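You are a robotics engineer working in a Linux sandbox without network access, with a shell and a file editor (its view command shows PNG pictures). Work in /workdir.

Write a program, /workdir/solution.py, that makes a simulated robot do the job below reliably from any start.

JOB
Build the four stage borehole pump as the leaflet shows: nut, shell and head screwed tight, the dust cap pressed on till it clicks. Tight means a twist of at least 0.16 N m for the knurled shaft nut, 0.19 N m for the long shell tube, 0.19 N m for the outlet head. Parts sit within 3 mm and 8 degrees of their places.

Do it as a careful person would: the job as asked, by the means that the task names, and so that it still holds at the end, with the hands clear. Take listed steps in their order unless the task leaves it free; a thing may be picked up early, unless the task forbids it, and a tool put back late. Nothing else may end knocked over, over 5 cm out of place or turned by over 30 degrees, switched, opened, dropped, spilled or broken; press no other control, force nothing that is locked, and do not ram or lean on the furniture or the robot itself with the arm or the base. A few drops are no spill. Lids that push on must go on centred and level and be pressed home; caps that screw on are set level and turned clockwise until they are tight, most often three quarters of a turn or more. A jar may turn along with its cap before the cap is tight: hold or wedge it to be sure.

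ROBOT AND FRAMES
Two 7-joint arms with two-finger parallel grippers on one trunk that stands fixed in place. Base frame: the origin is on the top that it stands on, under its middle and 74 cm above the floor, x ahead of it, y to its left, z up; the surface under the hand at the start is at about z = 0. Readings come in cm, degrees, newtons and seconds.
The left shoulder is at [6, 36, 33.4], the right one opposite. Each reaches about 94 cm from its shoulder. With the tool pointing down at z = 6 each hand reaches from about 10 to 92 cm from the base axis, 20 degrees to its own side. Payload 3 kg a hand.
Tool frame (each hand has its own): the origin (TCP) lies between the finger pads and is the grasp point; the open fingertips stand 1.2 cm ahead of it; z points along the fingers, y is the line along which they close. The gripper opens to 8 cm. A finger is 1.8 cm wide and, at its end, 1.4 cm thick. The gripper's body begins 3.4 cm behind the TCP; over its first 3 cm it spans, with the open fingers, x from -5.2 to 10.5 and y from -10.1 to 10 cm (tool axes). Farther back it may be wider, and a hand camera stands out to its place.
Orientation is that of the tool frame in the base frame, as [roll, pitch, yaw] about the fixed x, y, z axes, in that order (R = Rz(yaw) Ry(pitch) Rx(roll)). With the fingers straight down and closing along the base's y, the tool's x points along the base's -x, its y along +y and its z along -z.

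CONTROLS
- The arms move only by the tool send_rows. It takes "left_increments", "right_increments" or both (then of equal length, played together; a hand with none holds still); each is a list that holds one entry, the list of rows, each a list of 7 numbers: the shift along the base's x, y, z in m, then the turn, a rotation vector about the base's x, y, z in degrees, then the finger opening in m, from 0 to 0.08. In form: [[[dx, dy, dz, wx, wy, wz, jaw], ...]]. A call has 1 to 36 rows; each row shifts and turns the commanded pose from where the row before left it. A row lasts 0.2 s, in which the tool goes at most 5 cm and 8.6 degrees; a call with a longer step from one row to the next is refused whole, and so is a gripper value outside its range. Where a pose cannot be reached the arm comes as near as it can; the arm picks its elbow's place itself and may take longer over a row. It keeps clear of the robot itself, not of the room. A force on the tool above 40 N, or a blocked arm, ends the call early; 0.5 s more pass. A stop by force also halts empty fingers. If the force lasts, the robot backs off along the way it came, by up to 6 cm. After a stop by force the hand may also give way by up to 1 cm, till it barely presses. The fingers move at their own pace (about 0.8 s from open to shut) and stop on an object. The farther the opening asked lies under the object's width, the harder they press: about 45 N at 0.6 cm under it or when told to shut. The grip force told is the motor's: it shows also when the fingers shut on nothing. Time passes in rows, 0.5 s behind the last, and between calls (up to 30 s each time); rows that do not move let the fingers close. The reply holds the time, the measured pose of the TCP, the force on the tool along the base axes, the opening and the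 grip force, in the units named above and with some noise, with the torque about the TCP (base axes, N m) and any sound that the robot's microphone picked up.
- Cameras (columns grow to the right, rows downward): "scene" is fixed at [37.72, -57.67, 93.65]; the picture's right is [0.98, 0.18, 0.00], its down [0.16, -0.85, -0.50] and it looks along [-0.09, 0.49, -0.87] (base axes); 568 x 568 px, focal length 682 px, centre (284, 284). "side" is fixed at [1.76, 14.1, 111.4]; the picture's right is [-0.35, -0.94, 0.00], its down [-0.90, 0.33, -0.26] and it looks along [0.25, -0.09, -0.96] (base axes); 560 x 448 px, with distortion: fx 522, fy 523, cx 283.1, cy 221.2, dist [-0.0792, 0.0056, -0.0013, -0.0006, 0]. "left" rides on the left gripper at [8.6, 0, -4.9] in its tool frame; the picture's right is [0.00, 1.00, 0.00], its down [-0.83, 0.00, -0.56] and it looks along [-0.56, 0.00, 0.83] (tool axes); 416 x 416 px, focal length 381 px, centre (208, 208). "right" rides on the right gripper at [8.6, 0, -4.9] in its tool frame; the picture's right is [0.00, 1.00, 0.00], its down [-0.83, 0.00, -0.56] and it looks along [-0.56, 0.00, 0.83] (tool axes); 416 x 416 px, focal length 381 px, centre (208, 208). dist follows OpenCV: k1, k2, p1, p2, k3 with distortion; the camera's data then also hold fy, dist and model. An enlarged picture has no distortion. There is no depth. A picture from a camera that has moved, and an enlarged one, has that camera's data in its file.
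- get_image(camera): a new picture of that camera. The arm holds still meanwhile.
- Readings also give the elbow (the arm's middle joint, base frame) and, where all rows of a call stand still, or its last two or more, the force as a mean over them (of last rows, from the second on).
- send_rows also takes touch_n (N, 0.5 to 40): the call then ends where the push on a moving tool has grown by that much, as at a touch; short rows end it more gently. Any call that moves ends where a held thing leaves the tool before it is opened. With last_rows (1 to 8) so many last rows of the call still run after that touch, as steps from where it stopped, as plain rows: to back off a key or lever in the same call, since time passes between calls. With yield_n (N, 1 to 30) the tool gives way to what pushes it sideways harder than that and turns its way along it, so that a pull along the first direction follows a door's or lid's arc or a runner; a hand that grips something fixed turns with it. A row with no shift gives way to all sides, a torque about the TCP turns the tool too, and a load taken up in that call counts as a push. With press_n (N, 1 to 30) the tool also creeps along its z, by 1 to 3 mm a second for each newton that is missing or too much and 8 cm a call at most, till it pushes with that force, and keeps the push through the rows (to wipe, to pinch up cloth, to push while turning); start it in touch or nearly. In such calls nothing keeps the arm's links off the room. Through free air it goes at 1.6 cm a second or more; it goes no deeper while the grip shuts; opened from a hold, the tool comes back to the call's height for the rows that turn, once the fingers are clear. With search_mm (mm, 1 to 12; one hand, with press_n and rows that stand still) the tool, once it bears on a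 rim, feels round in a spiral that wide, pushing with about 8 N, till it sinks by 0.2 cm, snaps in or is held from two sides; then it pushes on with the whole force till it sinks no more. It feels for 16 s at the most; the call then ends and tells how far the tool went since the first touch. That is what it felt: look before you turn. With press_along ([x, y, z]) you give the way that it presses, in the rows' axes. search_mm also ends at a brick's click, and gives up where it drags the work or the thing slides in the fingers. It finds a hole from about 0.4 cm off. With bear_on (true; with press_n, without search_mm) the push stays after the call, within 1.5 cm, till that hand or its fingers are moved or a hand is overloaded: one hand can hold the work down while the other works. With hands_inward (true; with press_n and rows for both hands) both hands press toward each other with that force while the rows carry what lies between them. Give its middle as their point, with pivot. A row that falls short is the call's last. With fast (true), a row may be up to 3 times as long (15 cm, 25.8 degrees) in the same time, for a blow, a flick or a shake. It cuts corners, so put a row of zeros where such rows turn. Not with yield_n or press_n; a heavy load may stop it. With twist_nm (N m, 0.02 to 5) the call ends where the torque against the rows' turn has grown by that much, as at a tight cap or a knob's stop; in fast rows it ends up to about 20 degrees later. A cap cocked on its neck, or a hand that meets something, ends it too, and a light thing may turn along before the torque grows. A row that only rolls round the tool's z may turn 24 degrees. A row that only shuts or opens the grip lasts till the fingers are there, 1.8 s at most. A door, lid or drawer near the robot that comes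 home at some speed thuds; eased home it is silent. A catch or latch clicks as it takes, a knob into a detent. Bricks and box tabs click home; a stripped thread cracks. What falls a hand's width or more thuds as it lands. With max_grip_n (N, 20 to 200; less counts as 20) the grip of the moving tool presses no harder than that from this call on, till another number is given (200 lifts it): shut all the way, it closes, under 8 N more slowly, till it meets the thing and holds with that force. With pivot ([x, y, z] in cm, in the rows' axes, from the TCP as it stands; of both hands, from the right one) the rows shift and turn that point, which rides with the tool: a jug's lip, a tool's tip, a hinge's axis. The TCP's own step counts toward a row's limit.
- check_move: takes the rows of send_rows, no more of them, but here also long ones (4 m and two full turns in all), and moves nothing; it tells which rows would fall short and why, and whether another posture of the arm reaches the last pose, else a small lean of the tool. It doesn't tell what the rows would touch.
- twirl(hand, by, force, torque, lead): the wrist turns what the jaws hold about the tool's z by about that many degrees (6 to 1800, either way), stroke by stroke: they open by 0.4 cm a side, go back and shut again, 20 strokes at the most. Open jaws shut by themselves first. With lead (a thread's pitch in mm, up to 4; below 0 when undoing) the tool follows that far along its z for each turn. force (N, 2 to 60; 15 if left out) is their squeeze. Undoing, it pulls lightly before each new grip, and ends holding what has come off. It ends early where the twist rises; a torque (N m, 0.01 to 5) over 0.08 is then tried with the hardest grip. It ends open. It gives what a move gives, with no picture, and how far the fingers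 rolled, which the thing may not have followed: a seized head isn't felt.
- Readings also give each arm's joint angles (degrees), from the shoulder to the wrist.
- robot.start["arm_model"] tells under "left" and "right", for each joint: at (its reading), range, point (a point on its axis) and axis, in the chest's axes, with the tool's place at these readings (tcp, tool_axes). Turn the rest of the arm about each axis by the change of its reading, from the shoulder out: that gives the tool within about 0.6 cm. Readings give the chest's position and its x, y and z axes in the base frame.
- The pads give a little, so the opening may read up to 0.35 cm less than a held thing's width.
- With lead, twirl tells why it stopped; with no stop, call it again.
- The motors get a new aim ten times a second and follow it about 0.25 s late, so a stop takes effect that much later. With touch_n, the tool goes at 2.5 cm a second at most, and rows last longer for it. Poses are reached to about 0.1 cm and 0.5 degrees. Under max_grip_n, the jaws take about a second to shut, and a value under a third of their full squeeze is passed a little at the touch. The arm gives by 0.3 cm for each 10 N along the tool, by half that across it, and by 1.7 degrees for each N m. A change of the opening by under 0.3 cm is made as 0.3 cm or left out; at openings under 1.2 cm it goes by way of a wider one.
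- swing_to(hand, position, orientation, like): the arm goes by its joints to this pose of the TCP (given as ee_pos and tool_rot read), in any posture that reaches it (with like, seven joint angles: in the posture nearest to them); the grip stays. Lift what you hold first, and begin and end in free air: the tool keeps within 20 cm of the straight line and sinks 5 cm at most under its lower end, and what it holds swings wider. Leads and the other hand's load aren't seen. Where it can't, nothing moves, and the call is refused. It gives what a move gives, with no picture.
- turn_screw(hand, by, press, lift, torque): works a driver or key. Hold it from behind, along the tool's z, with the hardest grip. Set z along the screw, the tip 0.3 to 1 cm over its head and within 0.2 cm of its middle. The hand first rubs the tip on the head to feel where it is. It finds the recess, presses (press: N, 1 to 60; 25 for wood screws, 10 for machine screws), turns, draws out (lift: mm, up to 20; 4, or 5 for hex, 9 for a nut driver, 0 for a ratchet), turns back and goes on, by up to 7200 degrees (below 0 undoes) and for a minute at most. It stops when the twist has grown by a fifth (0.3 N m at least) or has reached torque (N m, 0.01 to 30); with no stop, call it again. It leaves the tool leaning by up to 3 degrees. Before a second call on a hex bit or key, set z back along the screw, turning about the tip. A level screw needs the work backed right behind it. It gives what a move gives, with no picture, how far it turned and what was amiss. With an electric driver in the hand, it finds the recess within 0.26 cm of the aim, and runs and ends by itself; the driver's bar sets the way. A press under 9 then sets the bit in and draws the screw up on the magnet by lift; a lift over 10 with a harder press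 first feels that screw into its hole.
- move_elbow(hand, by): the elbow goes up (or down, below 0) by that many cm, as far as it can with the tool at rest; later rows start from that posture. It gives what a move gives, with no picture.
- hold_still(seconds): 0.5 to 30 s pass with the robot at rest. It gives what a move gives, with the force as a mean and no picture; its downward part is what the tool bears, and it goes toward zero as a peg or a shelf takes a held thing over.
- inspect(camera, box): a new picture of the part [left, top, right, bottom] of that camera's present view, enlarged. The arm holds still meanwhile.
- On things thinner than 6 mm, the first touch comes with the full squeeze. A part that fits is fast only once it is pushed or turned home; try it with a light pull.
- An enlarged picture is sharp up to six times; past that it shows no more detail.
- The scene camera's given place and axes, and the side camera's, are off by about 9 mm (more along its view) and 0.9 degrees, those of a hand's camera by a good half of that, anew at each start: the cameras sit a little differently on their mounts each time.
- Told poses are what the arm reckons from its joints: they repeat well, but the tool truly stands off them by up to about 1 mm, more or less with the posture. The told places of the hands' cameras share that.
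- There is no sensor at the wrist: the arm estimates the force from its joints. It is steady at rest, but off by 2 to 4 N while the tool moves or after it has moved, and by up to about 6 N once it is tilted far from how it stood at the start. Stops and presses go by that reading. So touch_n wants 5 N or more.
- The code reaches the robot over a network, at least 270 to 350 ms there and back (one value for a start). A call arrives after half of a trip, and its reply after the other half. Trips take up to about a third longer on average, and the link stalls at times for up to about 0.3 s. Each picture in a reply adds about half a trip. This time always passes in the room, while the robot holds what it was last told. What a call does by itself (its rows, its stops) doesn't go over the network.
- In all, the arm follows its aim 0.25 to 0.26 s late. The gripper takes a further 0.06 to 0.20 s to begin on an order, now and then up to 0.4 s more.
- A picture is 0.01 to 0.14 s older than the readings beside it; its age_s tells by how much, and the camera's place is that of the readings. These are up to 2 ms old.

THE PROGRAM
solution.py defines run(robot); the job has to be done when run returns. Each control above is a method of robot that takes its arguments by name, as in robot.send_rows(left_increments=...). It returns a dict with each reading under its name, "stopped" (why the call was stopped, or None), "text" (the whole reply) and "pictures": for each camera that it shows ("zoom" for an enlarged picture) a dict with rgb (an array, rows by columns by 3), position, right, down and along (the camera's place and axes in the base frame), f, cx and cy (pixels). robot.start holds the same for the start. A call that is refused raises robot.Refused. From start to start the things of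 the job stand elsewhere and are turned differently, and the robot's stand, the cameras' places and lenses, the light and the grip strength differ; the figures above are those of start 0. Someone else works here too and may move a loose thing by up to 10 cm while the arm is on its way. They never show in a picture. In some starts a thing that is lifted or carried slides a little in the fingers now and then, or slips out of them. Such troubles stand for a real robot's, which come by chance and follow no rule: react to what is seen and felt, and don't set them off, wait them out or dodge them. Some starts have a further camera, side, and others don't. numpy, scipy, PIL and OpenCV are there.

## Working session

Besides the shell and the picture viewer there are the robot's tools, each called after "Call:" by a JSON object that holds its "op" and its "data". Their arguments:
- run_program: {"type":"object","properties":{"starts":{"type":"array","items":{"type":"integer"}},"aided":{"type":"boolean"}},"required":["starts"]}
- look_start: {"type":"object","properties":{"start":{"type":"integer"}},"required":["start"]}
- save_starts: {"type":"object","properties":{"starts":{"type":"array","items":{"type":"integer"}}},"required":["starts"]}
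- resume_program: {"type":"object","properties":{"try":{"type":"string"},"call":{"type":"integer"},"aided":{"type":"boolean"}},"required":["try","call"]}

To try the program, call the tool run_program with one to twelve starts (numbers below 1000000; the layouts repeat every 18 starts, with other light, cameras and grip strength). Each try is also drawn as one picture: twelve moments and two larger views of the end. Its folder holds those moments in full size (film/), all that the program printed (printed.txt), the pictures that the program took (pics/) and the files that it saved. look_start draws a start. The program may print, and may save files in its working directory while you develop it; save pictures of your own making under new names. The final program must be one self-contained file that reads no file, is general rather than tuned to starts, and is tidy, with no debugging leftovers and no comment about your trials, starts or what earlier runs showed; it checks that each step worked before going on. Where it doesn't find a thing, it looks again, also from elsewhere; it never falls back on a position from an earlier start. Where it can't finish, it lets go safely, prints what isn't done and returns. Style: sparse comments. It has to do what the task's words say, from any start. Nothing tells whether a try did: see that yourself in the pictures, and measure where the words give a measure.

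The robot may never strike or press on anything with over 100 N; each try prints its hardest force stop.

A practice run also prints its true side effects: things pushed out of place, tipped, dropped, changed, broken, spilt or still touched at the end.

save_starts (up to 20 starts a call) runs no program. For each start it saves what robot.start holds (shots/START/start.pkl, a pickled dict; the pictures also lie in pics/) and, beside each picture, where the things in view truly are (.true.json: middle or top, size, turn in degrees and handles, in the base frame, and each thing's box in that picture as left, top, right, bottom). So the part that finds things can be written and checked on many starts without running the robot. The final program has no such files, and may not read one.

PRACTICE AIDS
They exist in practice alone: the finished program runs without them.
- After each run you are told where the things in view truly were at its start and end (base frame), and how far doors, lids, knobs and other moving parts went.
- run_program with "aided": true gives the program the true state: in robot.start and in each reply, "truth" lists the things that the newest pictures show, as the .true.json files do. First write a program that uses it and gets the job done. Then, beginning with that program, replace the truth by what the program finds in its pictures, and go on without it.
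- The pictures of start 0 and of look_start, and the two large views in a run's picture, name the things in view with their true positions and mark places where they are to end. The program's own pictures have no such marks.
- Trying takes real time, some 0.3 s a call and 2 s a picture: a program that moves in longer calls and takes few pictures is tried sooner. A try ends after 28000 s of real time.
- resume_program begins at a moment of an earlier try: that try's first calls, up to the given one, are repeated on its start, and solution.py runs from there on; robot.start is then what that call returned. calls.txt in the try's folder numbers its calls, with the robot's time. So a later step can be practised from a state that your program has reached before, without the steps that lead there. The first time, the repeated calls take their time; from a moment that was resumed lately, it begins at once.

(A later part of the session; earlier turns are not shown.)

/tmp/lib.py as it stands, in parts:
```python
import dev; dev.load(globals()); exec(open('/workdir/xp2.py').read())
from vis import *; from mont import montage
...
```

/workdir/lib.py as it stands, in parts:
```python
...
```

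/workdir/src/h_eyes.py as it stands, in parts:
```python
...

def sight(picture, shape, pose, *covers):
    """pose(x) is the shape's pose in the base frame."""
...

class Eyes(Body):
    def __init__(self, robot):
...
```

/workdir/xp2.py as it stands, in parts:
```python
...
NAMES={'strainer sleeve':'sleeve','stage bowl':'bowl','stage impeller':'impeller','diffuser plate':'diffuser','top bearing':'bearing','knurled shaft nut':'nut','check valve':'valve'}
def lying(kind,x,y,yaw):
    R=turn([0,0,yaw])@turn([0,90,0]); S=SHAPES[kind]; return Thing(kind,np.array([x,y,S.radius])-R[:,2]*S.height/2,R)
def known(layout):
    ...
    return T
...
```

```bash
cd /workdir; cat > src/g_find.py <<'E'
# ---------------------------------------------------------------- finding things

# Bounds of log(red / green) and log(blue / green), and the radius and height at which a part shows its colour.
GREY, BRASS = ((-0.15, 0.2), (-0.24, 0.16)), ((-0.02, 0.5), (-0.75, -0.15))
FACES = {
    'sleeve': (GREY, 2.6, 2.79), 'bowl': (GREY, 1.6, 0.5), 'impeller': (GREY, 1.35, 0.6), 'nut': (GREY, 0.85, 1.2),
    'tube': (GREY, 2.63, TUBE_LENGTH), 'bearing': (BRASS, 1.7, 0.5), 'head': (BRASS, 1.8, 4.2),
    'diffuser': (((-2, -0.06), (0.07, 2)), 1.6, 0.75), 'valve': (((-2, -0.1), (-2, -0.06)), 0.3, 4.19),
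    'cap': (((0.2, 2), (-0.14, 0.3)), 1.0, 2.07),
}


def sight(picture, shape, pose, *covers):
    """pose(x) is the shape's pose in the base frame."""
    return Sight(picture, shape, lambda x: picture.relative(*pose(x)), covers)


def lying(kind, middle, bearing):
    R, shape = turn([0, 0, bearing]) @ turn([0, 90, 0]), SHAPES[kind]
    return Thing(kind, np.r_[middle[:2], shape.radius] - R[:, 2] * shape.height / 2, R)


def locate(thing, picture, spins=(0,)):
    """Fits a thing on the bench to a picture; returns it so placed, with how well the picture bears it out."""
    def pose(x):
        R = turn([0, 0, x[3]]) @ thing.R
        return x[:3] - R[:, 2] * thing.shape.height / 2, R

    edges = sight(picture, thing.shape, pose)
    x, support = max((fit([edges], [*thing.middle(), spin], [1, 1, 0.03, 20], (0.4, 0.25, 0.15, 0.08, 0.04, 0.03)) for spin in spins),
                     key=lambda result: result[1])
    return Thing(thing.kind, *pose(x)), support


def coloured(thing, picture):
    """Whether a picture has the colour of an upright part where that stands."""
    bounds, radius, z = FACES[thing.kind]
    face = np.array([thing.p + radius * heading(a) + z * UP for a in range(0, 360, 15)])
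    red, green, blue = np.log(np.median(picture.sample(picture.project(face)), 0))
    light = green - np.log(np.median(picture.tone[::4, ::4, 1]))
    if thing.kind == 'impeller' and light < 0.1 or thing.kind == 'bowl' and light > 0.3:
        return False
    return all(low < value < high for value, (low, high) in zip((red - green, blue - green), bounds))


class Plan:
    """A picture redrawn as a map of the bench, in which outlines are voted for."""
    SCALE, HALF = 6, 36

    def __init__(self, picture):
        self.picture = picture
        steps = np.arange(-self.HALF, self.HALF, 1 / self.SCALE)
        self.places = picture.ground(picture.centre, 0) + np.stack(np.meshgrid(steps, steps, [0], indexing='ij'), -1)[:, :, 0]
        pixels = picture.project(self.places)
        tone, shown = np.log(picture.sample(pixels)), picture.inside(pixels)
        dx, dy = np.gradient(tone, axis=(0, 1))
        # Edge directions as doubled angles, so that both senses of a contrast add up.
        self.edges = np.dstack([dot(dx, dx) - dot(dy, dy), 2 * dot(dx, dy)]) * (shown / (dot(dx, dx) + dot(dy, dy) + 0.08 ** 2))[..., None]
        coolness = tone[..., 2] - tone[..., 0]
        self.grey = np.clip((coolness - np.median(coolness[shown]) - 0.08) / 0.15, 0, 1) * shown

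    def votes(self, image, z, kernel):
        """Correlates a kernel with the map as it is for things at a height."""
        eye = self.picture.p
        grow, below = eye[2] / (eye[2] - z), (eye - self.places[0, 0])[:2] * self.SCALE
        warp = np.array([[grow, 0, below[1] * (1 - grow)], [0, grow, below[0] * (1 - grow)]])
        layers = np.atleast_3d(cv2.warpAffine(image, warp, image.shape[:2], flags=cv2.INTER_LINEAR | cv2.WARP_INVERSE_MAP))
        return sum(cv2.filter2D(layers[..., i].astype(np.float32), -1, part.astype(np.float32), borderType=cv2.BORDER_CONSTANT)
                   for i, part in enumerate(np.moveaxis(np.atleast_3d(kernel), -1, 0)))

    def outline(self, z, distance):
        """Votes for the outline that a signed distance, given on a grid, describes."""
        dx, dy = np.gradient(distance * self.SCALE)
        weight = np.exp(-0.5 * (distance / 0.13) ** 2)
        return self.votes(self.edges, z, np.dstack([dx * dx - dy * dy, 2 * dx * dy]) * (weight / weight.sum())[..., None])

    def grid(self, half):
        steps = np.arange(-int(half * self.SCALE), int(half * self.SCALE) + 1) / self.SCALE
        return np.meshgrid(steps, steps, indexing='ij')

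    def peaks(self, score, least):
        found = np.argwhere((score == ndimage.maximum_filter(score, 2 * self.SCALE)) & (score > least))
        found = [tuple(i) for i in found if self.picture.inside(self.picture.project(self.places[tuple(i)]), 12)]
        return sorted(found, key=lambda i: -score[i])

    def standing(self, kind):
        """Places where a part seems to stand."""
        shape = SHAPES[kind]
        spots = np.column_stack([shape.rims[:, 0], 0 * shape.rims[:, 0], shape.rims[:, 1]])
        rims = shape.rims[~shape.blocks(spots, 30 * UP)]
        score = np.mean([self.outline(z, np.hypot(*self.grid(r + 0.6)) - r) for r, z in rims], 0)
        return [(self.places[i], score[i]) for i in self.peaks(score, 0.12)]

    def slabs(self, length, width, z, bearings):
        """Places and bearings at which a grey oblong seems to lie."""
        x, y = self.grid(np.hypot(length, width) / 2 + 2)
        scores = []
        for c, s, _ in map(heading, bearings):
            distance = np.maximum(np.abs(c * x + s * y) - length / 2, np.abs(c * y - s * x) - width / 2)
            inner, outer = (distance < -0.3) & (distance > -2.2), (distance > 0.3) & (distance < 1.8)
            scores.append(self.votes(self.grey, z, inner / inner.sum() - outer / outer.sum()) + self.outline(z, distance))
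        score, best = np.max(scores, 0), np.argmax(scores, 0)
        return [(self.places[i], bearings[best[i]], score[i]) for i in self.peaks(score, 0.35)]


E
python3 - <<'E'
s=open('/workdir/src/h_eyes.py').read()
a=s.index("def sight("); b=s.index("class Eyes")
open('/workdir/src/h_eyes.py','w').write(s[:a]+s[b:])
s=open('/workdir/xp2.py').read()
a=s.index("def lying("); b=s.index("def known")
s=s[:a]+s[b:]
s=s.replace("lying('tube',34.2,36.35,20)","lying('tube',[34.2,36.35],20)")
open('/workdir/xp2.py','w').write(s)
E
cat > /tmp/t.py <<'E'
exec(open('/tmp/lib.py').read())
import time
for i in range(14):
    P=survey(i); t0=time.time(); print('start',i)
    for k,p in enumerate(P):
        pl=Plan(p)
        for at,b,sc in pl.slabs(11,11,.7,range(-45,45,5))[:2]:
            x,s=fit([sight(p,pump_shape(),lambda x:(x[:3],turn([0,0,x[3]])))],[*at,b],[1,1,.01,5],(.5,.35,.25,.15,.08,.04))
            print('  base',k,at[:2],b,round(sc,2),x.round(1),round(s,2))
        for at,b,sc in pl.slabs(13.4,5.48,2.74,range(0,180,5))[:2]:
            t,s=locate(lying('tube',at,b),p)
            if sc>.5 or s>.4: print('          tube',k,at[:2],b,round(sc,2),t.middle().round(1),round(t.bearing()),round(s,2))
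    print(time.time()-t0)
E
time python3 - < /tmp/t.py
```

```text
start 0
  base 0 [38.13  4.58] 0 1.33 [38.2  4.7  0.   0.6] 0.55
  base 0 [ 59.13 -11.42] 0 0.79 [ 59.  -11.   -0.    2.8] 0.22
          tube 0 [ 59.63 -14.25] 175 1.05 [ 60.1 -14.2   2.7] 177 0.41
          tube 0 [55.63 -9.92] 90 1.01 [55.7 -9.7  2.7] 92 0.46
  base 1 [ 65.93 -61.5 ] 0 0.63 [ 66.2 -61.5   0.    0.2] 0.34
  base 1 [ 63.93 -61.5 ] 0 0.59 [ 63.8 -61.5   0.    0.1] 0.39
          tube 1 [ 66.26 -63.33] 0 0.75 [ 66.3 -63.3   2.7] 0 0.0
          tube 1 [ 61.76 -63.33] 0 0.65 [ 62.1 -63.8   2.7] 2 0.06
  base 2 [ -7.21 -40.82] 30 0.6 [ -5.6 -39.9  -0.   30.6] 0.09
  base 2 [  7.29 -39.48] -5 0.56 [  7.3 -40.9  -0.   -5.8] 0.07
          tube 2 [ 13.62 -22.48] 40 0.8 [ 13.3 -22.4   2.7] 47 0.12
          tube 2 [ -8.88 -40.65] 120 0.78 [ -9.5 -40.7   2.7] 114 0.26
  base 3 [0.82 3.37] 0 0.95 [ 1.   3.5 -0.  -1.9] 0.15
  base 3 [  4.82 -32.96] 40 0.72 [  4.4 -32.3  -0.   39.3] 0.06
          tube 3 [-0.18  4.87] 0 0.96 [-0.1  4.2  2.7] 1 0.69
          tube 3 [  0.99 -29.8 ] 10 0.91 [  1.1 -29.8   2.7] 11 0.28
  base 4 [-1.84 -0.34] -25 0.84 [ -2.8   0.2   0.  -27.9] 0.16
  base 4 [34.83 38.32] 0 0.74 [34.9 38.6  0.   3.3] 0.0
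          tube 4 [32.16 36.32] 25 0.89 [32.9 36.1  2.7] 21 0.28
          tube 4 [-1.5  -1.01] 0 0.87 [-1.2 -1.   2.7] 1 0.47
  base 5 [37.72  3.8 ] 0 1.41 [37.8  3.8 -0.   1.4] 0.45
  base 5 [58.05 20.3 ] 5 0.86 [58.3 19.5 -0.   1. ] 0.24
          tube 5 [55.05 -0.03] 90 0.89 [55.1 -0.8  2.7] 90 0.36
          tube 5 [35.22  2.8 ] 90 0.86 [35.2  3.1  2.7] 90 0.32
  base 6 [72.7  35.34] 25 0.78 [72.9 35.2  0.  23.9] 0.22
  base 6 [71.53 34.84] 35 0.76 [70.8 34.5 -0.  33.1] 0.19
          tube 6 [33.53 36.18] 20 1.35 [33.5 36.2  2.7] 20 0.65
          tube 6 [49.53 65.68] 0 0.96 [49.9 65.6  2.7] 3 0.19
  base 7 [50.81 35.81] 30 0.82 [50.7 35.9 -0.  32.9] 0.0
  base 7 [ 2.14 38.98] 10 0.76 [ 2.7 39.3  0.  14.8] 0.1
          tube 7 [33.64 36.31] 20 1.34 [33.3 36.4  2.7] 23 0.38
          tube 7 [27.31 65.65] 0 0.96 [27.3 65.6  2.7] 3 0.18
20.727937936782837
start 1
  base 0 [38.11 -5.59] 0 1.47 [38.1 -5.7  0.  -0.2] 0.41
  base 0 [ 61.94 -23.59] -15 0.78 [ 62.7 -22.7   0.  -18.4] 0.2
          tube 0 [ 58.94 -25.25] 165 0.95 [ 58.6 -25.    2.7] 163 0.33
          tube 0 [ 55.27 -19.25] 90 0.94 [ 55.3 -19.3   2.7] 92 0.53
  base 1 [ 58.79 -21.41] 0 0.98 [ 58.8 -21.4  -0.    0.1] 0.43
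  base 1 [ 64.12 -21.41] 0 0.98 [ 63.9 -21.4  -0.   -0.3] 0.0
          tube 1 [ 59.29 -24.91] 0 0.9 [ 59.7 -24.7   2.7] 0 0.41
          tube 1 [ 61.79 -24.91] 0 0.83 [ 60.8 -24.6   2.7] 0 0.39
  base 2 [ -6.85 -40.89] 30 0.64 [ -5.9 -40.3  -0.   31.2] 0.1
  base 2 [  6.81 -39.56] -10 0.56 [  6.9 -40.7  -0.   -6.3] 0.09
          tube 2 [ 43.48 -48.39] 120 0.82 [ 43.4 -48.5   2.7] 119 0.07
          tube 2 [ 15.98 -20.56] 50 0.78 [ 16.1 -20.4   2.7] 51 0.22
  base 3 [37.46 -6.25] 0 1.23 [37.5 -6.2  0.   0.5] 0.61
  base 3 [1.13 2.75] 0 0.92 [ 1.2  2.8  0.  -0.2] 0.16
          tube 3 [0.13 4.25] 0 0.97 [0.1 3.9 2.7] 1 0.68
          tube 3 [  0.96 -29.91] 10 0.91 [  0.9 -30.    2.7] 11 0.29
  base 4 [-1.44 -0.3 ] -25 0.84 [ -2.6   0.4   0.  -29.4] 0.13
  base 4 [38.06 38.87] 5 0.79 [37.9 38.9 -0.   2.5] 0.0
          tube 4 [-10.28  18.53] 90 0.92 [-10.6  18.6   2.7] 90 0.39
          tube 4 [-10.61  25.2 ] 95 0.9 [-10.6  25.9   2.7] 90 0.39
  base 5 [38.38 -6.24] 0 1.16 [38.3 -6.2 -0.   0.6] 0.53
  base 5 [58.71  9.26] 0 0.82 [58.9  8.7  0.  -0.6] 0.23
          tube 5 [43.54 29.76] 75 1.29 [43.4 29.5  2.7] 78 0.41
          tube 5 [ 32.38 -12.07] 110 0.85 [ 32.2 -12.7   2.7] 107 0.22
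  base 6 [72.79 35.37] 30 0.88 [73.  35.4  0.  27.5] 0.0
  base 6 [55.95 58.87] 0 0.61 [55.9 58.8 -0.   0.2] 0.09
          tube 6 [43.79 29.2 ] 75 1.27 [43.8 29.6  2.7] 75 0.55
          tube 6 [35.29 13.7 ] 105 0.89 [35.2 13.7  2.7] 104 0.08
  base 7 [49.73 34.58] 25 0.84 [50.6 34.8  0.  25. ] 0.0
  base 7 [ 2.9  38.75] 10 0.73 [ 3.2 38.9 -0.  11.6] 0.1
          tube 7 [12.57 15.58] 105 1.09 [12.8 16.3  2.7] 107 0.1
          tube 7 [ 2.4  41.41] 10 0.86 [ 2.2 41.3  2.7] 11 0.26
20.678343057632446
start 2
  base 0 [38.37 -1.3 ] 0 1.37 [38.3 -1.3 -0.  -0.3] 0.43
  base 0 [58.7  6.2] 5 0.77 [58.8  6.2 -0.   4.1] 0.33
          tube 0 [ 59.04 -20.47] 170 1.02 [ 58.8 -20.4   2.7] 168 0.29
          tube 0 [ 55.37 -15.8 ] 90 0.92 [ 55.6 -15.2   2.7] 92 0.45
  base 1 [ 63.69 -18.98] 15 0.64 [ 63.1 -19.3  -0.   16.9] 0.31
  base 1 [ 64.02 -21.81] -5 0.58 [ 63.9 -22.   -0.   -4.6] 0.23
          tube 1 [ 64.19 -63.48] 0 0.91 [ 64.2 -63.6   2.7] -1 0.0
          tube 1 [ 59.69 -20.81] 0 0.9 [ 59.9 -20.9   2.7] -7 0.22
  base 2 [ 45.74 -49.76] 35 0.75 [ 46.3 -49.    0.   35.9] 0.0
  base 2 [ 43.24 -51.26] 30 0.71 [ 43.3 -51.2  -0.   31.4] 0.2
          tube 2 [ 43.91 -51.26] 125 0.85 [ 44.5 -52.    2.7] 128 0.0
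          tube 2 [ 13.58 -21.93] 45 0.82 [ 14.  -21.4   2.7] 45 0.13
  base 3 [1.85 2.13] 0 0.86 [ 1.9  2.3  0.  -0.9] 0.13
  base 3 [  5.68 -33.2 ] 40 0.74 [  5.5 -32.9  -0.   39.4] 0.06
          tube 3 [  1.68 -30.04] 10 0.92 [  1.6 -30.2   2.7] 10 0.28
          tube 3 [0.68 3.63] 0 0.86 [0.8 3.4 2.7] 1 0.65
  base 4 [-0.46 -0.26] -25 0.81 [ -1.5   0.1  -0.  -24.4] 0.11
  base 4 [ 7.38 38.91] 10 0.68 [ 7.1 40.1  0.  10.2] 0.11
          tube 4 [-9.62 21.58] 90 0.95 [-9.8 22.1  2.7] 90 0.34
          tube 4 [-9.62 18.41] 90 0.95 [-9.8 18.6  2.7] 90 0.32
  base 5 [38.85 -1.89] 0 1.39 [38.9 -1.9  0.   0.3] 0.55
  base 5 [59.85 14.61] 0 0.9 [59.8 14.  -0.  -3.9] 0.23
          tube 5 [39.02 29.11] 60 1.36 [39.  29.1  2.7] 58 0.59
          tube 5 [60.52 17.28] 5 0.92 [61.1 17.2  2.7] 2 0.42
  base 6 [50.85 64.28] 0 0.7 [50.6 64.2 -0.  -0.1] 0.09
  base 6 [39.52 23.11] -35 0.66 [ 39.4  23.4   0.  -31.2] 0.13
          tube 6 [38.85 28.11] 60 1.31 [39.1 28.5  2.7] 58 0.67
          tube 6 [38.02 26.78] 60 1.24 [38.6 27.6  2.7] 58 0.41
  base 7 [ 2.76 38.85] 10 0.74 [ 3.3 39.  -0.  11.2] 0.12
  base 7 [28.76 64.69] -5 0.69 [28.5 64.6 -0.  -5.3] 0.05
          tube 7 [40.26 28.52] 60 1.16 [39.9 28.5  2.7] 57 0.63
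          tube 7 [ 2.92 41.69] 10 0.91 [ 2.2 41.5  2.7] 11 0.25
20.235172748565674
start 3
  base 0 [38.08 -6.17] 0 1.38 [38.2 -6.2  0.   1.2] 0.48
  base 0 [ 59.25 -22.5 ] 0 0.8 [ 59.3 -22.2   0.    0.3] 0.21
          tube 0 [ 55.75 -20.84] 90 0.9 [ 55.8 -20.    2.7] 93 0.43
          tube 0 [ 47.58 -15.5 ] 85 0.85 [ 48.2 -15.1   2.7] 85 0.2
  base 1 [ 64.24 -21.13] 0 1.0 [ 64.4 -21.1   0.    0.2] 0.0
  base 1 [ 58.74 -21.3 ] 0 0.96 [ 58.8 -21.2  -0.    0.9] 0.41
          tube 1 [ 59.4  -24.63] 0 0.96 [ 59.7 -24.4   2.7] 1 0.4
          tube 1 [ 61.4  -24.63] 0 0.89 [ 60.1 -24.5   2.7] 1 0.4
  base 2 [  7.76 -35.39] -45 0.7 [  7.8 -35.4   0.  -47.7] 0.08
  base 2 [ -7.4  -39.89] 30 0.61 [ -6.2 -39.2  -0.   29.6] 0.11
          tube 2 [ -9.07 -39.72] 120 0.8 [-10.6 -40.2   2.7] 114 0.28
          tube 2 [ 45.6  -50.89] 125 0.79 [ 45.6 -50.8   2.7] 125 0.0
  base 3 [38.05 -6.03] 0 1.07 [38.1 -5.9  0.   0.9] 0.6
  base 3 [1.05 2.81] 0 0.94 [ 1.2  2.8 -0.  -0.1] 0.15
          tube 3 [0.05 4.31] 0 0.98 [0.1 3.8 2.7] 2 0.62
          tube 3 [  1.38 -30.19] 15 0.92 [  1.2 -30.1   2.7] 15 0.19
  base 4 [-0.58 -0.68] 25 0.86 [-0.5  0.3  0.  24.7] 0.12
  base 4 [35.25 36.82] 0 0.72 [35.3 36.9  0.   1. ] 0.0
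          tube 4 [-10.25  18.99] 90 0.89 [-10.5  18.6   2.7] 91 0.38
          tube 4 [-10.25  22.66] 90 0.88 [-10.5  23.8   2.7] 91 0.38
  base 5 [38.25 -6.71] 0 1.38 [38.3 -6.7 -0.   0.3] 0.64
  base 5 [59.09  9.13] 0 0.9 [59.   8.8  0.  -3.3] 0.25
          tube 5 [52.42 23.79] 85 1.36 [52.2 22.8  2.7] 82 0.67
          tube 5 [59.75 11.96] 0 0.84 [60.  12.   2.7] 0 0.37
  base 6 [55.78 59.01] 0 0.61 [55.9 59.   0.  -0.1] 0.09
  base 6 [38.28 59.18] 0 0.6 [38.1 59.1  0.  -0.1] 0.09
          tube 6 [52.45 23.51] 85 1.19 [52.3 22.6  2.7] 82 0.78
          tube 6 [31.28 56.01] 0 0.84 [30.6 56.   2.7] 0 0.24
  base 7 [ 2.49 38.87] 10 0.77 [ 3.  39.5 -0.  16.6] 0.1
  base 7 [ 5.82 33.53] -45 0.66 [  6.   33.6   0.  -45.7] 0.06
          tube 7 [ 8.49 32.53] 45 0.87 [ 8.8 32.8  2.7] 44 0.15
          tube 7 [ 2.49 41.53] 10 0.86 [ 2.3 41.5  2.7] 11 0.23
19.69063401222229
start 4
  base 0 [37.74 -1.18] 0 1.38 [37.8 -1.2 -0.   0. ] 0.52
  base 0 [ 61.74 -18.18] -10 0.81 [ 62.6 -17.3   0.  -12.2] 0.21
          tube 0 [ 59.41 -35.35] 175 1.02 [ 59.1 -34.4   2.7] -174 0.25
          tube 0 [ 58.08 -35.18] 170 0.98 [ 58.7 -35.2   2.7] 175 0.21
  base 1 [ 60.98 -65.88] -5 0.69 [ 61.  -66.3   0.   -2.6] 0.0
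  base 1 [ 58.48 -19.21] -5 0.57 [ 58.5 -19.2  -0.   -5.2] 0.26
          tube 1 [ 61.48 -63.04] 0 1.01 [ 61.5 -62.7   2.7] 0 0.24
          tube 1 [ 59.81 -63.04] 0 1.0 [ 59.4 -62.9   2.7] -3 0.29
  base 2 [ 44.61 -47.53] -45 0.71 [ 44.2 -47.6  -0.  -48.2] 0.23
  base 2 [ 43.95 -48.86] 15 0.69 [ 44.1 -48.4   0.   19.4] 0.23
          tube 2 [  6.11 -69.86] 115 1.0 [  7.4 -69.4   2.7] 129 0.16
          tube 2 [  5.61 -68.19] 115 0.94 [  5.3 -69.1   2.7] 109 0.21
  base 3 [36.78 -9.16] -15 0.78 [ 36.6 -10.    0.  -17.3] 0.37
  base 3 [  6.62 -32.49] 5 0.74 [  6.6 -31.8  -0.    6.7] 0.08
          tube 3 [37.45 -9.49] 55 0.94 [36.9 -8.8  2.7] 59 0.26
          tube 3 [  1.28 -29.99] 10 0.91 [  1.1 -30.1   2.7] 10 0.29
  base 4 [-0.69 -0.5 ] -25 0.76 [ -0.7  -0.3  -0.  -25.5] 0.06
  base 4 [0.81 0.  ] 0 0.76 [ 0.9  0.6 -0.   0. ] 0.15
          tube 4 [35.47 33.5 ] 80 0.96 [35.9 33.2  2.7] 73 0.34
          tube 4 [-9.53 19.17] 90 0.94 [-9.8 18.9  2.7] 90 0.33
  base 5 [38.29 -0.67] 0 1.28 [38.3 -0.6 -0.  -0.2] 0.49
  base 5 [58.79 14.83] 0 0.9 [58.9 14.4  0.  -0.6] 0.26
          tube 5 [41.95 10.5 ] 130 1.15 [41.9 10.6  2.7] 131 0.41
          tube 5 [59.45 17.5 ] 0 0.96 [59.8 17.5  2.7] 3 0.39
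  base 6 [36.64 14.66] 25 0.78 [36.4 14.8 -0.  30.8] 0.22
  base 6 [34.14 13.33] 35 0.74 [34.5 12.9  0.  39.1] 0.0
          tube 6 [71.8  34.83] 125 0.87 [72.4 34.3  2.7] 128 0.0
          tube 6 [39.47 31.16] 80 0.85 [39.7 31.7  2.7] 80 0.21
  base 7 [51.82 36.4 ] 35 0.74 [52.4 37.3  0.  36.5] 0.0
  base 7 [ 2.99 39.4 ] 10 0.72 [ 2.6 39.2  0.  10.5] 0.11
          tube 7 [13.82 14.4 ] 115 0.97 [13.5 13.5  2.7] 106 0.0
          tube 7 [ 2.32 41.9 ] 10 0.9 [ 2.3 41.9  2.7] 10 0.26
18.92467951774597
start 5
  base 0 [57.94 -2.98] 0 0.84 [57.9 -2.9  0.  -0.5] 0.22
  base 0 [ 59.6  -37.15] -20 0.74 [ 59.  -36.9  -0.  -17.9] 0.0
          tube 0 [58.44 -5.98] 0 1.1 [58.2 -6.   2.7] -1 0.33
          tube 0 [54.44 -1.98] 90 0.98 [54.7 -2.   2.7] 91 0.46
  base 1 [ 61.44 -65.01] -20 0.72 [ 61.3 -64.9  -0.  -18.7] 0.0
  base 1 [ 62.44 -63.68] 20 0.66 [ 62.4 -63.8   0.   16.4] 0.17
          tube 1 [ 61.78 -62.84] 175 0.96 [ 61.  -62.3   2.7] 174 0.17
          tube 1 [ 61.61 -20.34] 15 0.95 [ 61.9 -20.2   2.7] 11 0.05
  base 2 [  4.95 -70.92] 10 0.73 [  4.9 -70.7  -0.   11.5] 0.0
  base 2 [  6.45 -70.92] -40 0.68 [  6.2 -70.8  -0.  -42.7] 0.19
          tube 2 [  7.12 -69.92] 115 0.97 [  6.8 -69.1   2.7] 113 0.2
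          tube 2 [ 43.79 -48.59] 135 0.94 [ 44.7 -49.    2.7] 129 0.0
  base 3 [0.8  1.56] 0 0.81 [ 1.   1.7 -0.  -0.1] 0.15
  base 3 [-14.03 -20.94] 0 0.79 [-14.1 -19.8   0.    0.2] 0.13
          tube 3 [36.8  -8.94] 55 0.93 [35.3 -8.9  2.7] 56 0.22
          tube 3 [  1.3  -30.11] 10 0.89 [  1.4 -30.2   2.7] 11 0.24
  base 4 [-0.9  -0.82] -30 0.8 [ -0.8  -0.4   0.  -30.2] 0.08
  base 4 [36.44 32.68] 0 0.69 [36.2 32.5 -0.  -2.9] 0.51
          tube 4 [-9.9  18.01] 90 0.91 [-10.1  17.5   2.7] 90 0.35
          tube 4 [20.6  32.84] 60 0.87 [20.2 32.8  2.7] 59 0.09
  base 5 [38.49 13.91] 0 1.51 [38.5 13.9 -0.  -0.8] 0.58
  base 5 [58.99 22.08] 0 0.68 [58.9 21.4  0.   2.9] 0.21
          tube 5 [55.33  0.24] 90 0.86 [55.6 -0.9  2.7] 89 0.38
          tube 5 [55.66 25.91] 90 0.83 [55.9 25.7  2.7] 89 0.53
  base 6 [58.82 27.71] 0 0.97 [58.4 27.7  0.   0. ] 0.21
  base 6 [58.82 21.87] 0 0.58 [58.8 20.7  0.  -0.4] 0.28
          tube 6 [35.99 45.04] 160 1.32 [36.7 44.7  2.7] 161 0.75
          tube 6 [59.49 30.87] 0 1.03 [59.8 30.9  2.7] -1 0.41
  base 7 [31.28 15.53] -20 0.78 [ 31.4  15.4   0.  -22.5] 0.23
  base 7 [ 7.95 36.03] -45 0.64 [  8.1  36.1   0.  -44.9] 0.04
          tube 7 [37.45 44.36] 160 1.26 [36.9 44.5  2.7] 161 0.74
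          tube 7 [21.28 35.86] 60 0.89 [21.3 36.1  2.7] 57 0.16
20.37118363380432
start 6
  base 0 [38.53 -6.24] 0 1.41 [38.6 -6.1  0.   1.2] 0.48
  base 0 [ 59.36 -24.07] 0 0.81 [ 59.4 -23.9  -0.    0.7] 0.19
          tube 0 [ 55.86 -22.24] 90 0.93 [ 56.1 -21.4   2.7] 91 0.49
          tube 0 [ 55.86 -13.07] 90 0.83 [ 56.1 -13.5   2.7] 90 0.46
  base 1 [ 58.86 -23.14] 0 0.97 [ 58.9 -23.1  -0.    0. ] 0.36
  base 1 [ 64.2  -23.14] 0 0.94 [ 65.1 -23.1   0.    0. ] 0.32
          tube 1 [ 59.53 -26.47] 0 0.92 [ 59.5 -26.4   2.7] 0 0.37
          tube 1 [ 55.36 -22.47] 90 0.88 [ 55.7 -22.5   2.7] 90 0.4
  base 2 [ -6.85 -41.26] 30 0.64 [ -5.8 -40.5  -0.   31.7] 0.1
  base 2 [  6.82 -39.76] -5 0.56 [  6.8 -41.    0.   -5.8] 0.08
          tube 2 [ 14.15 -22.26] 45 0.82 [ 14.2 -22.2   2.7] 51 0.19
          tube 2 [  8.15 -39.76] 45 0.77 [  8.7 -39.1   2.7] 44 0.2
  base 3 [38.44 -6.19] 0 1.14 [38.4 -6.2  0.   0.4] 0.62
  base 3 [1.61 2.81] 0 0.91 [ 1.7  3.  -0.  -1.9] 0.15
          tube 3 [17.78  3.14] 95 1.33 [17.6  3.8  2.7] 94 0.65
          tube 3 [0.61 4.31] 0 0.97 [0.6 3.8 2.7] 1 0.7
  base 4 [-0.3  -0.19] 25 0.85 [-0.2  0.5 -0.  25.9] 0.09
  base 4 [ 7.04 39.31] 10 0.67 [ 6.8 40.5  0.  10.7] 0.11
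          tube 4 [17.87  3.31] 95 1.21 [17.9  3.6  2.7] 94 0.57
          tube 4 [-9.8  18.31] 90 0.92 [-10.1  18.3   2.7] 90 0.36
  base 5 [38.68 -5.39] 0 1.15 [38.7 -5.4  0.   0.7] 0.57
  base 5 [59.34  8.78] 0 0.92 [59.1  8.3 -0.  -4.3] 0.23
          tube 5 [44.68 11.11] 70 0.91 [44.6 10.5  2.7] 68 0.19
          tube 5 [47.18 18.78] 75 0.89 [47.3 19.3  2.7] 78 0.18
  base 6 [34.18 13.26] 25 0.78 [34.2 13.5 -0.  24.3] 0.0
  base 6 [36.68 14.42] 30 0.67 [36.8 14.6 -0.  31. ] 0.25
          tube 6 [36.51 14.09] 115 0.83 [36.8 13.2  2.7] 113 0.0
          tube 6 [32.18 56.92] 0 0.83 [31.2 56.9  2.7] 0 0.25
  base 7 [11.91 12.9 ] 30 0.76 [11.6 13.  -0.  27.7] 0.0
  base 7 [ 2.25 39.73] 10 0.71 [ 2.  39.5  0.  11.2] 0.12
          tube 7 [ 2.41 42.4 ] 10 0.9 [ 2.2 42.3  2.7] 11 0.26
          tube 7 [10.75 56.9 ] 0 0.82 [ 9.8 56.9  2.7] 0 0.25
23.215163707733154
start 7
  base 0 [58.69 -1.66] 0 0.93 [58.7 -1.7 -0.  -0.5] 0.26
  base 0 [62.19 -1.83] 0 0.79 [63.5 -1.8 -0.  -0. ] 0.2
          tube 0 [59.19 -4.83] 0 1.15 [59.7 -4.7  2.7] 0 0.41
          tube 0 [ 61.03 -36.  ] 175 0.97 [ 62.1 -36.3   2.7] 175 0.0
  base 1 [ 62.79 -18.36] 15 0.67 [ 62.9 -18.4   0.   13.4] 0.0
  base 1 [ 63.12 -22.36] 5 0.6 [ 63.1 -22.1   0.    4.2] 0.19
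          tube 1 [ 63.29 -21.02] 5 0.99 [ 64.2 -20.8   2.7] 8 0.0
          tube 1 [ 63.12 -64.02] 175 0.95 [ 64.2 -64.4   2.7] 171 0.0
  base 2 [ 46.03 -48.64] -40 0.65 [ 46.6 -48.9   0.  -40.6] 0.0
  base 2 [  6.7  -39.64] -10 0.63 [  6.7 -40.8   0.   -6.9] 0.1
          tube 2 [ 43.87 -50.31] 125 0.99 [ 44.7 -50.9   2.7] 130 0.0
          tube 2 [  6.7  -71.64] 115 0.94 [  6.9 -72.7   2.7] 116 0.0
  base 3 [1.26 2.12] 0 0.81 [ 1.4  2.3  0.  -0.5] 0.14
  base 3 [-13.9  -20.71] 0 0.8 [-14.  -19.5   0.    0.2] 0.14
          tube 3 [38.43 -8.21] 55 0.95 [39.3 -7.5  2.7] 50 0.0
          tube 3 [  1.26 -30.05] 10 0.91 [  0.9 -30.1   2.7] 11 0.27
  base 4 [-0.83 -0.51] -25 0.79 [ -0.7  -0.4   0.  -26.4] 0.07
  base 4 [ 6.84 38.82] 10 0.66 [ 6.7 39.7  0.  10.2] 0.13
          tube 4 [35.84 33.99] 80 1.01 [35.  33.3  2.7] 85 0.34
          tube 4 [-9.83 19.16] 90 0.99 [-10.1  19.1   2.7] 90 0.33
  base 5 [37.63 14.44] 0 1.54 [37.7 14.3 -0.  -0.2] 0.46
  base 5 [58.29  7.77] 0 0.62 [58.3  7.8 -0.  -0.5] 0.16
          tube 5 [44.63 28.1 ] 30 1.18 [44.4 28.2  2.7] 29 0.4
          tube 5 [54.79  0.44] 90 0.91 [55.1  0.1  2.7] 89 0.4
  base 6 [37.49 14.29] 0 0.9 [37.5 14.2 -0.  -0.1] 0.77
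  base 6 [58.32 29.79] 0 0.78 [57.8 29.8 -0.   0.2] 0.17
          tube 6 [44.49 27.62] 35 1.06 [44.5 27.7  2.7] 32 0.48
          tube 6 [55.16 28.12] 90 0.89 [55.1 28.5  2.7] 90 0.44
  base 7 [49.78 52.  ] -10 0.74 [ 50.2  51.9   0.  -11.4] 0.0
  base 7 [49.28 50.5 ] 35 0.65 [49.7 50.6  0.  40. ] 0.16
          tube 7 [48.61 49.84] 155 0.9 [49.3 49.5  2.7] 157 0.33
          tube 7 [23.61 16.17] 125 0.87 [23.7 15.4  2.7] 117 0.23
20.83734655380249
start 8
  base 0 [38.83  4.32] 0 1.32 [38.9  4.3  0.   0.8] 0.45
  base 0 [ 59.66 -12.01] -5 0.81 [ 59.9 -11.4   0.    0.9] 0.23
          tube 0 [ 60.16 -14.68] 175 1.12 [ 59.5 -14.6   2.7] 176 0.38
          tube 0 [ 56.33 -10.51] 90 1.01 [ 56.6 -10.3   2.7] 91 0.5
  base 1 [ 63.99 -62.07] 0 0.52 [ 63.9 -62.1  -0.   -0.1] 0.48
  base 1 [ 67.33 -61.73] 5 0.51 [ 67.4 -61.7   0.    5. ] 0.26
          tube 1 [ 67.83 -20.23] 0 0.7 [ 67.8 -20.2   2.7] 0 0.0
          tube 1 [ 62.16 -20.57] 5 0.68 [ 62.3 -20.2   2.7] 6 0.17
  base 2 [ -6.61 -41.26] 30 0.61 [ -5.7 -40.8  -0.   29.8] 0.1
  base 2 [  8.22 -36.6 ] 40 0.58 [  8.1 -36.    0.   45.2] 0.05
          tube 2 [ 13.89 -22.43] 45 0.8 [ 13.2 -23.3   2.7] 50 0.15
          tube 2 [  8.39 -40.1 ] 45 0.76 [  9.  -39.5   2.7] 44 0.19
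  base 3 [1.9  3.82] 0 0.84 [ 1.9  4.  -0.  -1.7] 0.16
  base 3 [-0.26  3.82] 0 0.82 [-1.   3.4  0.   5.4] 0.12
          tube 3 [  1.74 -29.52] 10 0.9 [  2.1 -29.4   2.7] 11 0.28
          tube 3 [-10.1  -11.52] 90 0.86 [-10.1 -11.6   2.7] 94 0.29
  base 4 [-0.95  0.44] -25 0.83 [ -2.1   1.    0.  -27.6] 0.12
  base 4 [ 7.38 39.27] 5 0.66 [ 7.4 38.3 -0.  10. ] 0.08
          tube 4 [ 6.55 22.27] 0 1.19 [ 6.4 21.8  2.7] -2 0.38
          tube 4 [ 5.38 22.27] 0 1.19 [ 6.4 21.8  2.7] -2 0.38
  base 5 [38.35  3.98] 0 1.43 [38.4  4.  -0.   0.2] 0.51
  base 5 [58.85 20.14] 5 0.9 [59.  19.3 -0.   0.4] 0.25
          tube 5 [ 33.85 -14.69] 115 0.94 [ 33.8 -14.4   2.7] 117 0.0
          tube 5 [55.69  0.48] 90 0.88 [55.7  1.1  2.7] 90 0.38
  base 6 [36.9  14.01] 25 0.8 [36.7 13.6  0.  24.1] 0.0
  base 6 [74.23 35.84] 35 0.76 [74.2 36.  -0.  35.5] 0.0
          tube 6 [49.4  65.51] 0 0.93 [50.1 65.5  2.7] 3 0.17
          tube 6 [35.9  13.34] 115 0.84 [35.9 13.3  2.7] 113 0.0
  base 7 [51.06 51.54] -25 0.79 [ 51.   51.7   0.  -24.9] 0.0
  base 7 [49.73 48.54] -25 0.73 [ 49.6  48.6  -0.  -25. ] 0.18
          tube 7 [16.56 65.54] 0 0.91 [16.3 65.2  2.7] 0 0.4
          tube 7 [20.06 65.04] 0 0.84 [20.2 65.2  2.7] 0 0.4
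20.90866231918335
start 9
  base 0 [38.57  4.02] 0 1.33 [38.6  4.   0.  -0.5] 0.49
  base 0 [ 58.9  -12.31] -5 0.81 [ 59.2 -12.1   0.   -0.7] 0.19
          tube 0 [ 59.57 -15.15] 175 1.09 [ 60.1 -15.1   2.7] 176 0.4
          tube 0 [ 55.74 -10.65] 90 0.98 [ 55.9 -10.5   2.7] 89 0.47
  base 1 [ 65.38 -61.99] 0 0.65 [ 66.2 -61.9   0.   -1. ] 0.37
  base 1 [ 65.71 -21.66] 0 0.46 [ 65.8 -21.6   0.   -0.4] 0.02
          tube 1 [ 65.71 -63.66] 175 0.79 [ 65.7 -63.7   2.7] 175 0.0
          tube 1 [ 66.04 -20.33] 0 0.76 [ 66.  -20.3   2.7] 0 0.0
  base 2 [ -7.32 -40.85] 30 0.62 [ -5.8 -39.9  -0.   29.5] 0.09
  base 2 [  8.02 -36.18] 40 0.58 [  8.  -35.9   0.   42.2] 0.05
          tube 2 [  7.85 -73.68] 115 0.8 [  7.8 -73.7   2.7] 115 0.0
          tube 2 [ 45.52 -52.18] 120 0.79 [ 45.5 -52.2   2.7] 120 0.0
  base 3 [1.95 2.9 ] 0 0.9 [ 1.9  2.9  0.  -1.4] 0.14
  base 3 [  5.28 -32.93] 40 0.73 [  5.1 -32.6  -0.   38.5] 0.05
          tube 3 [0.78 4.57] 0 0.96 [0.8 4.1 2.7] 0 0.68
          tube 3 [  1.28 -29.76] 10 0.92 [  1.6 -29.7   2.7] 10 0.27
  base 4 [-1.11  0.2 ] 25 0.81 [-1.4  1.  -0.  24.2] 0.14
  base 4 [ 7.56 39.2 ] 5 0.67 [ 7.5 39.2  0.   9.4] 0.08
          tube 4 [36.06 37.03] 85 1.05 [36.1 37.   2.7] 85 0.0
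          tube 4 [10.56 35.87] 100 0.83 [10.5 35.3  2.7] 99 0.14
  base 5 [38.49  3.68] 0 1.32 [38.6  3.6 -0.   3.5] 0.39
  base 5 [58.66 20.01] 5 0.84 [58.6 19.4  0.   3.9] 0.19
          tube 5 [48.33 17.35] 80 1.06 [48.1 16.9  2.7] 78 0.5
          tube 5 [47.33 12.68] 80 0.9 [47.3 13.3  2.7] 78 0.31
  base 6 [50.37 66.77] 30 0.66 [50.5 65.9 -0.  29.1] 0.02
  base 6 [49.7  68.44] 0 0.65 [49.2 68.5 -0.   0.3] 0.12
          tube 6 [49.37 65.44] 0 0.95 [49.  65.6  2.7] 0 0.3
          tube 6 [59.7  23.44] 0 0.72 [60.  23.1  2.7] 0 0.44
  base 7 [ 2.95 38.5 ] 10 0.72 [ 3.4 38.7 -0.  12.2] 0.11
  base 7 [28.61 66.83] 30 0.67 [28.9 66.3 -0.  28.2] 0.03
          tube 7 [27.45 65.5 ] 0 0.96 [27.2 65.7  2.7] 0 0.3
          tube 7 [ 2.95 41.33] 10 0.93 [ 2.3 41.1  2.7] 12 0.25
19.545559644699097
start 10
  base 0 [38.55  4.35] 0 1.34 [38.5  4.3  0.  -0. ] 0.48
  base 0 [ 59.38 -12.15] -5 0.8 [ 59.4 -11.5  -0.    0.4] 0.24
          tube 0 [ 59.71 -14.82] 175 1.12 [ 60.4 -14.8   2.7] 176 0.42
          tube 0 [ 55.88 -10.48] 90 1.01 [ 56.1 -10.4   2.7] 90 0.5
  base 1 [ 64.21 -61.81] 0 0.57 [ 64.  -61.7  -0.   -0.4] 0.53
  base 1 [ 66.71 -61.81] 0 0.56 [ 66.7 -61.8  -0.   -0.4] 0.4
          tube 1 [ 66.88 -63.98] 175 0.66 [ 66.9 -64.    2.7] 175 0.0
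          tube 1 [ 61.88 -63.65] 175 0.6 [ 62.4 -63.6   2.7] 175 0.04
  base 2 [ -7.29 -40.68] 30 0.61 [ -5.7 -39.7  -0.   30.5] 0.1
  base 2 [  8.21 -36.52] 35 0.58 [  8.1 -36.4   0.   33.1] 0.06
          tube 2 [ -9.12 -40.52] 120 0.78 [-10.2 -40.9   2.7] 114 0.29
          tube 2 [  8.21 -39.68] 45 0.76 [  8.7 -39.2   2.7] 44 0.2
  base 3 [1.73 3.51] 0 0.92 [ 1.7  3.6 -0.  -2. ] 0.15
  base 3 [  5.23 -32.99] 40 0.73 [  4.9 -32.4  -0.   39.2] 0.07
          tube 3 [0.57 5.01] 0 0.95 [0.6 4.4 2.7] 1 0.67
          tube 3 [  1.4  -29.83] 10 0.93 [  1.6 -29.9   2.7] 10 0.28
  base 4 [-1.38 -0.07] -25 0.84 [ -2.5   0.6   0.  -27.9] 0.13
  base 4 [ 7.12 39.43] 10 0.66 [ 7.1 39.8  0.  10.4] 0.1
          tube 4 [36.62 38.93] 85 0.93 [36.6 38.9  2.7] 85 0.0
          tube 4 [-10.21  19.43] 90 0.92 [-10.5  19.2   2.7] 90 0.37
  base 5 [38.89  4.19] 0 1.4 [38.9  4.1  0.   0.3] 0.41
  base 5 [59.72 21.02] 0 0.85 [59.9 20.6  0.   0.3] 0.22
          tube 5 [45.56 26.19] 110 1.22 [45.8 25.2  2.7] 109 0.42
          tube 5 [45.89 25.19] 110 1.2 [45.8 25.2  2.7] 109 0.42
  base 6 [50.79 66.71] 35 0.55 [50.9 67.1  0.  36.4] 0.03
  base 6 [44.79 19.04] 25 0.55 [44.3 18.4  0.  25.8] 0.17
          tube 6 [45.63 25.38] 110 1.2 [45.8 24.8  2.7] 109 0.54
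          tube 6 [45.96 24.21] 110 1.15 [45.8 24.8  2.7] 109 0.53
  base 7 [ 2.53 39.62] 10 0.65 [ 2.9 39.8 -0.  13.5] 0.1
  base 7 [ 5.2  33.12] 40 0.65 [ 5.  33.1  0.  42.2] 0.07
          tube 7 [27.2  66.78] 0 0.99 [27.4 66.9  2.7] 1 0.34
          tube 7 [ 8.03 32.28] 45 0.81 [ 7.7 32.   2.7] 44 0.15
20.05229926109314
start 11
  base 0 [38.95 -6.51] 0 1.42 [38.9 -6.6 -0.   0.4] 0.44
  base 0 [34.95 10.83] 10 0.88 [35.  11.7  0.   8.4] 0.18
          tube 0 [37.45  7.16] 10 0.91 [37.7  7.1  2.7] 2 0.21
          tube 0 [ 55.61 -20.01] 90 0.87 [ 56.  -19.8   2.7] 90 0.62
  base 1 [ 63.84 -22.44] 0 1.19 [ 63.6 -22.5   0.    0. ] 0.48
  base 1 [ 59.   -22.44] 0 1.12 [ 58.9 -22.5  -0.    0.1] 0.38
          tube 1 [ 64.17 -63.44] 175 0.96 [ 65.2 -63.4   2.7] 174 0.0
          tube 1 [ 61.84 -62.94] 170 0.92 [ 61.7 -62.2   2.7] 175 0.1
  base 2 [ 44.05 -51.12] 25 0.98 [ 44.1 -51.3   0.   23.1] 0.33
  base 2 [  5.21 -72.95] 15 0.73 [  5.5 -72.9  -0.   20.5] 0.0
          tube 2 [  7.88 -72.12] 115 0.96 [  8.6 -72.5   2.7] 118 0.0
          tube 2 [  6.88 -69.95] 115 0.91 [  6.3 -69.8   2.7] 102 0.18
  base 3 [37.92 -6.88] -5 1.13 [37.9 -6.6 -0.  -2.6] 0.54
  base 3 [ 2.42 13.28] -35 0.77 [  2.6  13.4   0.  -38.7] 0.38
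          tube 3 [  1.92 -29.72] 10 0.89 [  1.9 -29.8   2.7] 11 0.29
          tube 3 [34.42 -8.38] 90 0.82 [34.3 -8.6  2.7] 90 0.31
  base 4 [0.21 0.31] 30 0.77 [-0.5  1.1 -0.  32.2] 0.13
  base 4 [ 7.21 38.64] 10 0.68 [ 7.  39.2  0.   9.9] 0.12
          tube 4 [35.04 35.14] 80 1.0 [34.9 36.5  2.7] 82 0.0
          tube 4 [-8.96 11.97] 90 0.99 [-9.2 10.8  2.7] 90 0.48
  base 5 [38.72 -5.64] 0 1.19 [38.7 -6.  -0.   0.8] 0.47
  base 5 [59.22  9.53] 0 0.88 [59.3  9.3 -0.  -1.8] 0.2
          tube 5 [37.22  7.19] 15 1.32 [37.2  7.3  2.7] 14 0.52
          tube 5 [ 33.72 -15.31] 115 0.82 [ 33.7 -15.3   2.7] 115 0.0
  base 6 [74.82 35.85] 35 0.71 [75.4 36.3  0.  33.3] 0.0
  base 6 [71.65 34.01] 30 0.64 [72.5 34.4  0.  29. ] 0.0
          tube 6 [72.99 34.35] 125 0.89 [72.8 34.4  2.7] 126 0.0
          tube 6 [35.49 12.68] 115 0.87 [35.5 12.7  2.7] 115 0.0
  base 7 [52.95 36.06] 35 0.71 [53.5 36.4  0.  32.4] 0.0
  base 7 [ 3.11 39.23] 10 0.71 [ 3.5 39.4 -0.  13.2] 0.09
          tube 7 [51.11 34.4 ] 125 0.91 [51.7 34.   2.7] 129 0.0
          tube 7 [12.28 15.73] 115 0.89 [12.2 15.9  2.7] 108 0.11
19.16616439819336
start 12
  base 0 [38.18  8.62] 0 0.97 [38.2  8.8 -0.   0.2] 0.61
  base 0 [58.68 -6.71] 0 0.86 [58.9 -6.6  0.  -0. ] 0.26
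          tube 0 [59.35 -9.54] 0 1.11 [59.8 -9.5  2.7] 0 0.43
          tube 0 [55.18 -5.54] 90 1.01 [55.6 -5.6  2.7] 90 0.62
  base 1 [ 64.14 -18.02] 5 0.67 [ 63.8 -18.   -0.    4.3] 0.0
  base 1 [ 64.14 -66.19] -5 0.65 [ 64.1 -66.2   0.   -5.1] 0.0
          tube 1 [ 64.64 -20.52] 5 0.91 [ 64.6 -20.5   2.7] 5 0.0
          tube 1 [ 64.64 -63.52] 175 0.87 [ 64.6 -63.5   2.7] 175 0.0
  base 2 [  5.28 -73.59] 25 0.67 [  5.  -73.7   0.   26.2] 0.0
  base 2 [ 46.95 -49.42] 35 0.65 [ 46.7 -49.6  -0.   35. ] 0.0
          tube 2 [ 44.95 -51.09] 125 0.9 [ 45.  -51.1   2.7] 125 0.0
          tube 2 [  7.62 -72.76] 115 0.87 [  7.6 -72.8   2.7] 115 0.0
  base 3 [1.42 2.26] 0 0.91 [ 1.5  2.3  0.  -1. ] 0.15
  base 3 [  6.92 -32.41] 5 0.73 [  7.  -32.3   0.    7.3] 0.08
          tube 3 [0.42 3.76] 0 0.95 [0.4 3.4 2.7] 1 0.7
          tube 3 [  1.76 -29.91] 10 0.9 [  1.9 -30.    2.7] 11 0.27
  base 4 [34.73 36.84] -10 0.87 [34.9 37.   0.  -6.5] 0.0
  base 4 [-0.94 -0.16] -30 0.78 [ -1.9   0.5  -0.  -32.7] 0.15
          tube 4 [26.4  32.67] 175 1.09 [26.3 31.8  2.7] 175 0.53
          tube 4 [36.06 36.17] 80 0.91 [36.  36.   2.7] 80 0.0
  base 5 [38.31  9.63] 0 1.54 [38.4  9.5 -0.   0.3] 0.5
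  base 5 [58.81 26.79] 5 0.79 [59.4 26.4  0.   5.7] 0.17
          tube 5 [55.64  0.96] 90 0.88 [55.9  1.6  2.7] 90 0.42
          tube 5 [ 34.31 -14.71] 115 0.86 [ 34.3 -14.8   2.7] 115 0.0
  base 6 [58.81 25.32] 0 0.97 [58.9 25.2  0.   0.3] 0.24
  base 6 [27.31 28.99] 0 0.66 [27.1 29.   0.  -1.6] 0.18
          tube 6 [25.65 32.65] 175 1.44 [25.9 32.6  2.7] 175 0.65
          tube 6 [59.15 28.65] 0 0.96 [59.1 28.5  2.7] 0 0.37
  base 7 [28.34 11.79] -25 0.74 [ 28.7  11.3   0.  -23.1] 0.0
  base 7 [29.67 14.46] -30 0.68 [ 29.5  14.    0.  -31.6] 0.0
          tube 7 [26.   32.63] 175 1.45 [26.  32.6  2.7] 175 0.64
          tube 7 [48.5  51.63] 170 1.01 [48.4 50.4  2.7] 164 0.2
17.417829275131226
start 13
  base 0 [38.2  -6.29] 0 1.42 [38.2 -6.4 -0.   0.4] 0.47
  base 0 [ 58.87 -22.62] 0 0.8 [ 59.1 -22.3   0.   -0. ] 0.2
          tube 0 [33.37 12.88] 60 1.03 [33.  14.1  2.7] 61 0.0
          tube 0 [32.53 11.55] 55 0.97 [32.8 12.1  2.7] 52 0.14
  base 1 [ 58.88 -21.63] 0 0.97 [ 58.8 -21.5  -0.    0.5] 0.45
  base 1 [ 64.21 -21.63] 0 0.88 [ 64.8 -21.5   0.    0.6] 0.0
          tube 1 [ 59.38 -24.96] 0 0.93 [ 59.7 -24.8   2.7] 0 0.41
          tube 1 [ 63.05 -63.96] 165 0.91 [ 62.9 -63.9   2.7] 163 0.07
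  base 2 [  7.69 -35.99] 40 0.74 [  7.9 -35.8   0.   41.9] 0.1
  base 2 [  5.19 -38.32] -45 0.62 [  4.4 -38.8   0.  -49.1] 0.09
          tube 2 [ 44.19 -49.65] 125 0.94 [ 45.3 -50.    2.7] 125 0.0
          tube 2 [  6.52 -70.99] 105 0.94 [  6.5 -70.8   2.7] 105 0.07
  base 3 [37.9  -6.26] 0 0.95 [37.9 -6.2  0.   0.1] 0.6
  base 3 [1.23 2.24] 0 0.84 [ 1.3  2.9 -0.  -0.1] 0.15
          tube 3 [34.56 -8.1 ] 90 0.95 [34.4 -8.3  2.7] 90 0.35
          tube 3 [  1.23 -30.26] 10 0.91 [  1.2 -30.3   2.7] 11 0.28
  base 4 [-0.67 -0.56] 25 0.83 [-1.1  0.1 -0.  27.3] 0.15
  base 4 [ 6.66 39.28] 10 0.68 [ 6.5 39.9  0.  11.5] 0.12
          tube 4 [36.16 34.11] 80 0.98 [36.1 33.6  2.7] 78 0.0
          tube 4 [-10.17  20.28] 90 0.97 [-10.4  20.3   2.7] 91 0.4
  base 5 [38.23 -5.17] 0 1.07 [38.2 -5.1 -0.   1.9] 0.43
  base 5 [58.9   9.66] 0 0.91 [58.9  9.3  0.  -2.6] 0.22
          tube 5 [40.23 31.33] 140 1.27 [40.2 31.3  2.7] 143 0.32
          tube 5 [ 33.06 -13.01] 115 0.93 [ 33.5 -13.8   2.7] 113 0.56
  base 6 [73.08 36.88] -45 0.76 [ 72.9  36.9  -0.  -43.9] 0.33
  base 6 [72.25 35.71] 15 0.75 [72.4 35.3  0.  15.2] 0.3
          tube 6 [40.08 31.71] 145 1.37 [40.  31.8  2.7] 143 0.51
          tube 6 [35.08 15.21] 110 1.01 [35.5 14.4  2.7] 112 0.56
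  base 7 [51.19 37.08] 40 0.78 [51.3 37.2  0.  39.1] 0.27
  base 7 [10.36 14.42] 15 0.75 [10.9 14.8 -0.  19.8] 0.0
          tube 7 [39.19 31.75] 140 1.21 [39.5 31.6  2.7] 142 0.54
          tube 7 [13.19 15.42] 110 1.02 [13.6 14.5  2.7] 112 0.56
17.387800455093384
real	4m40.324s
user	4m32.572s
sys	0m10.243s
```

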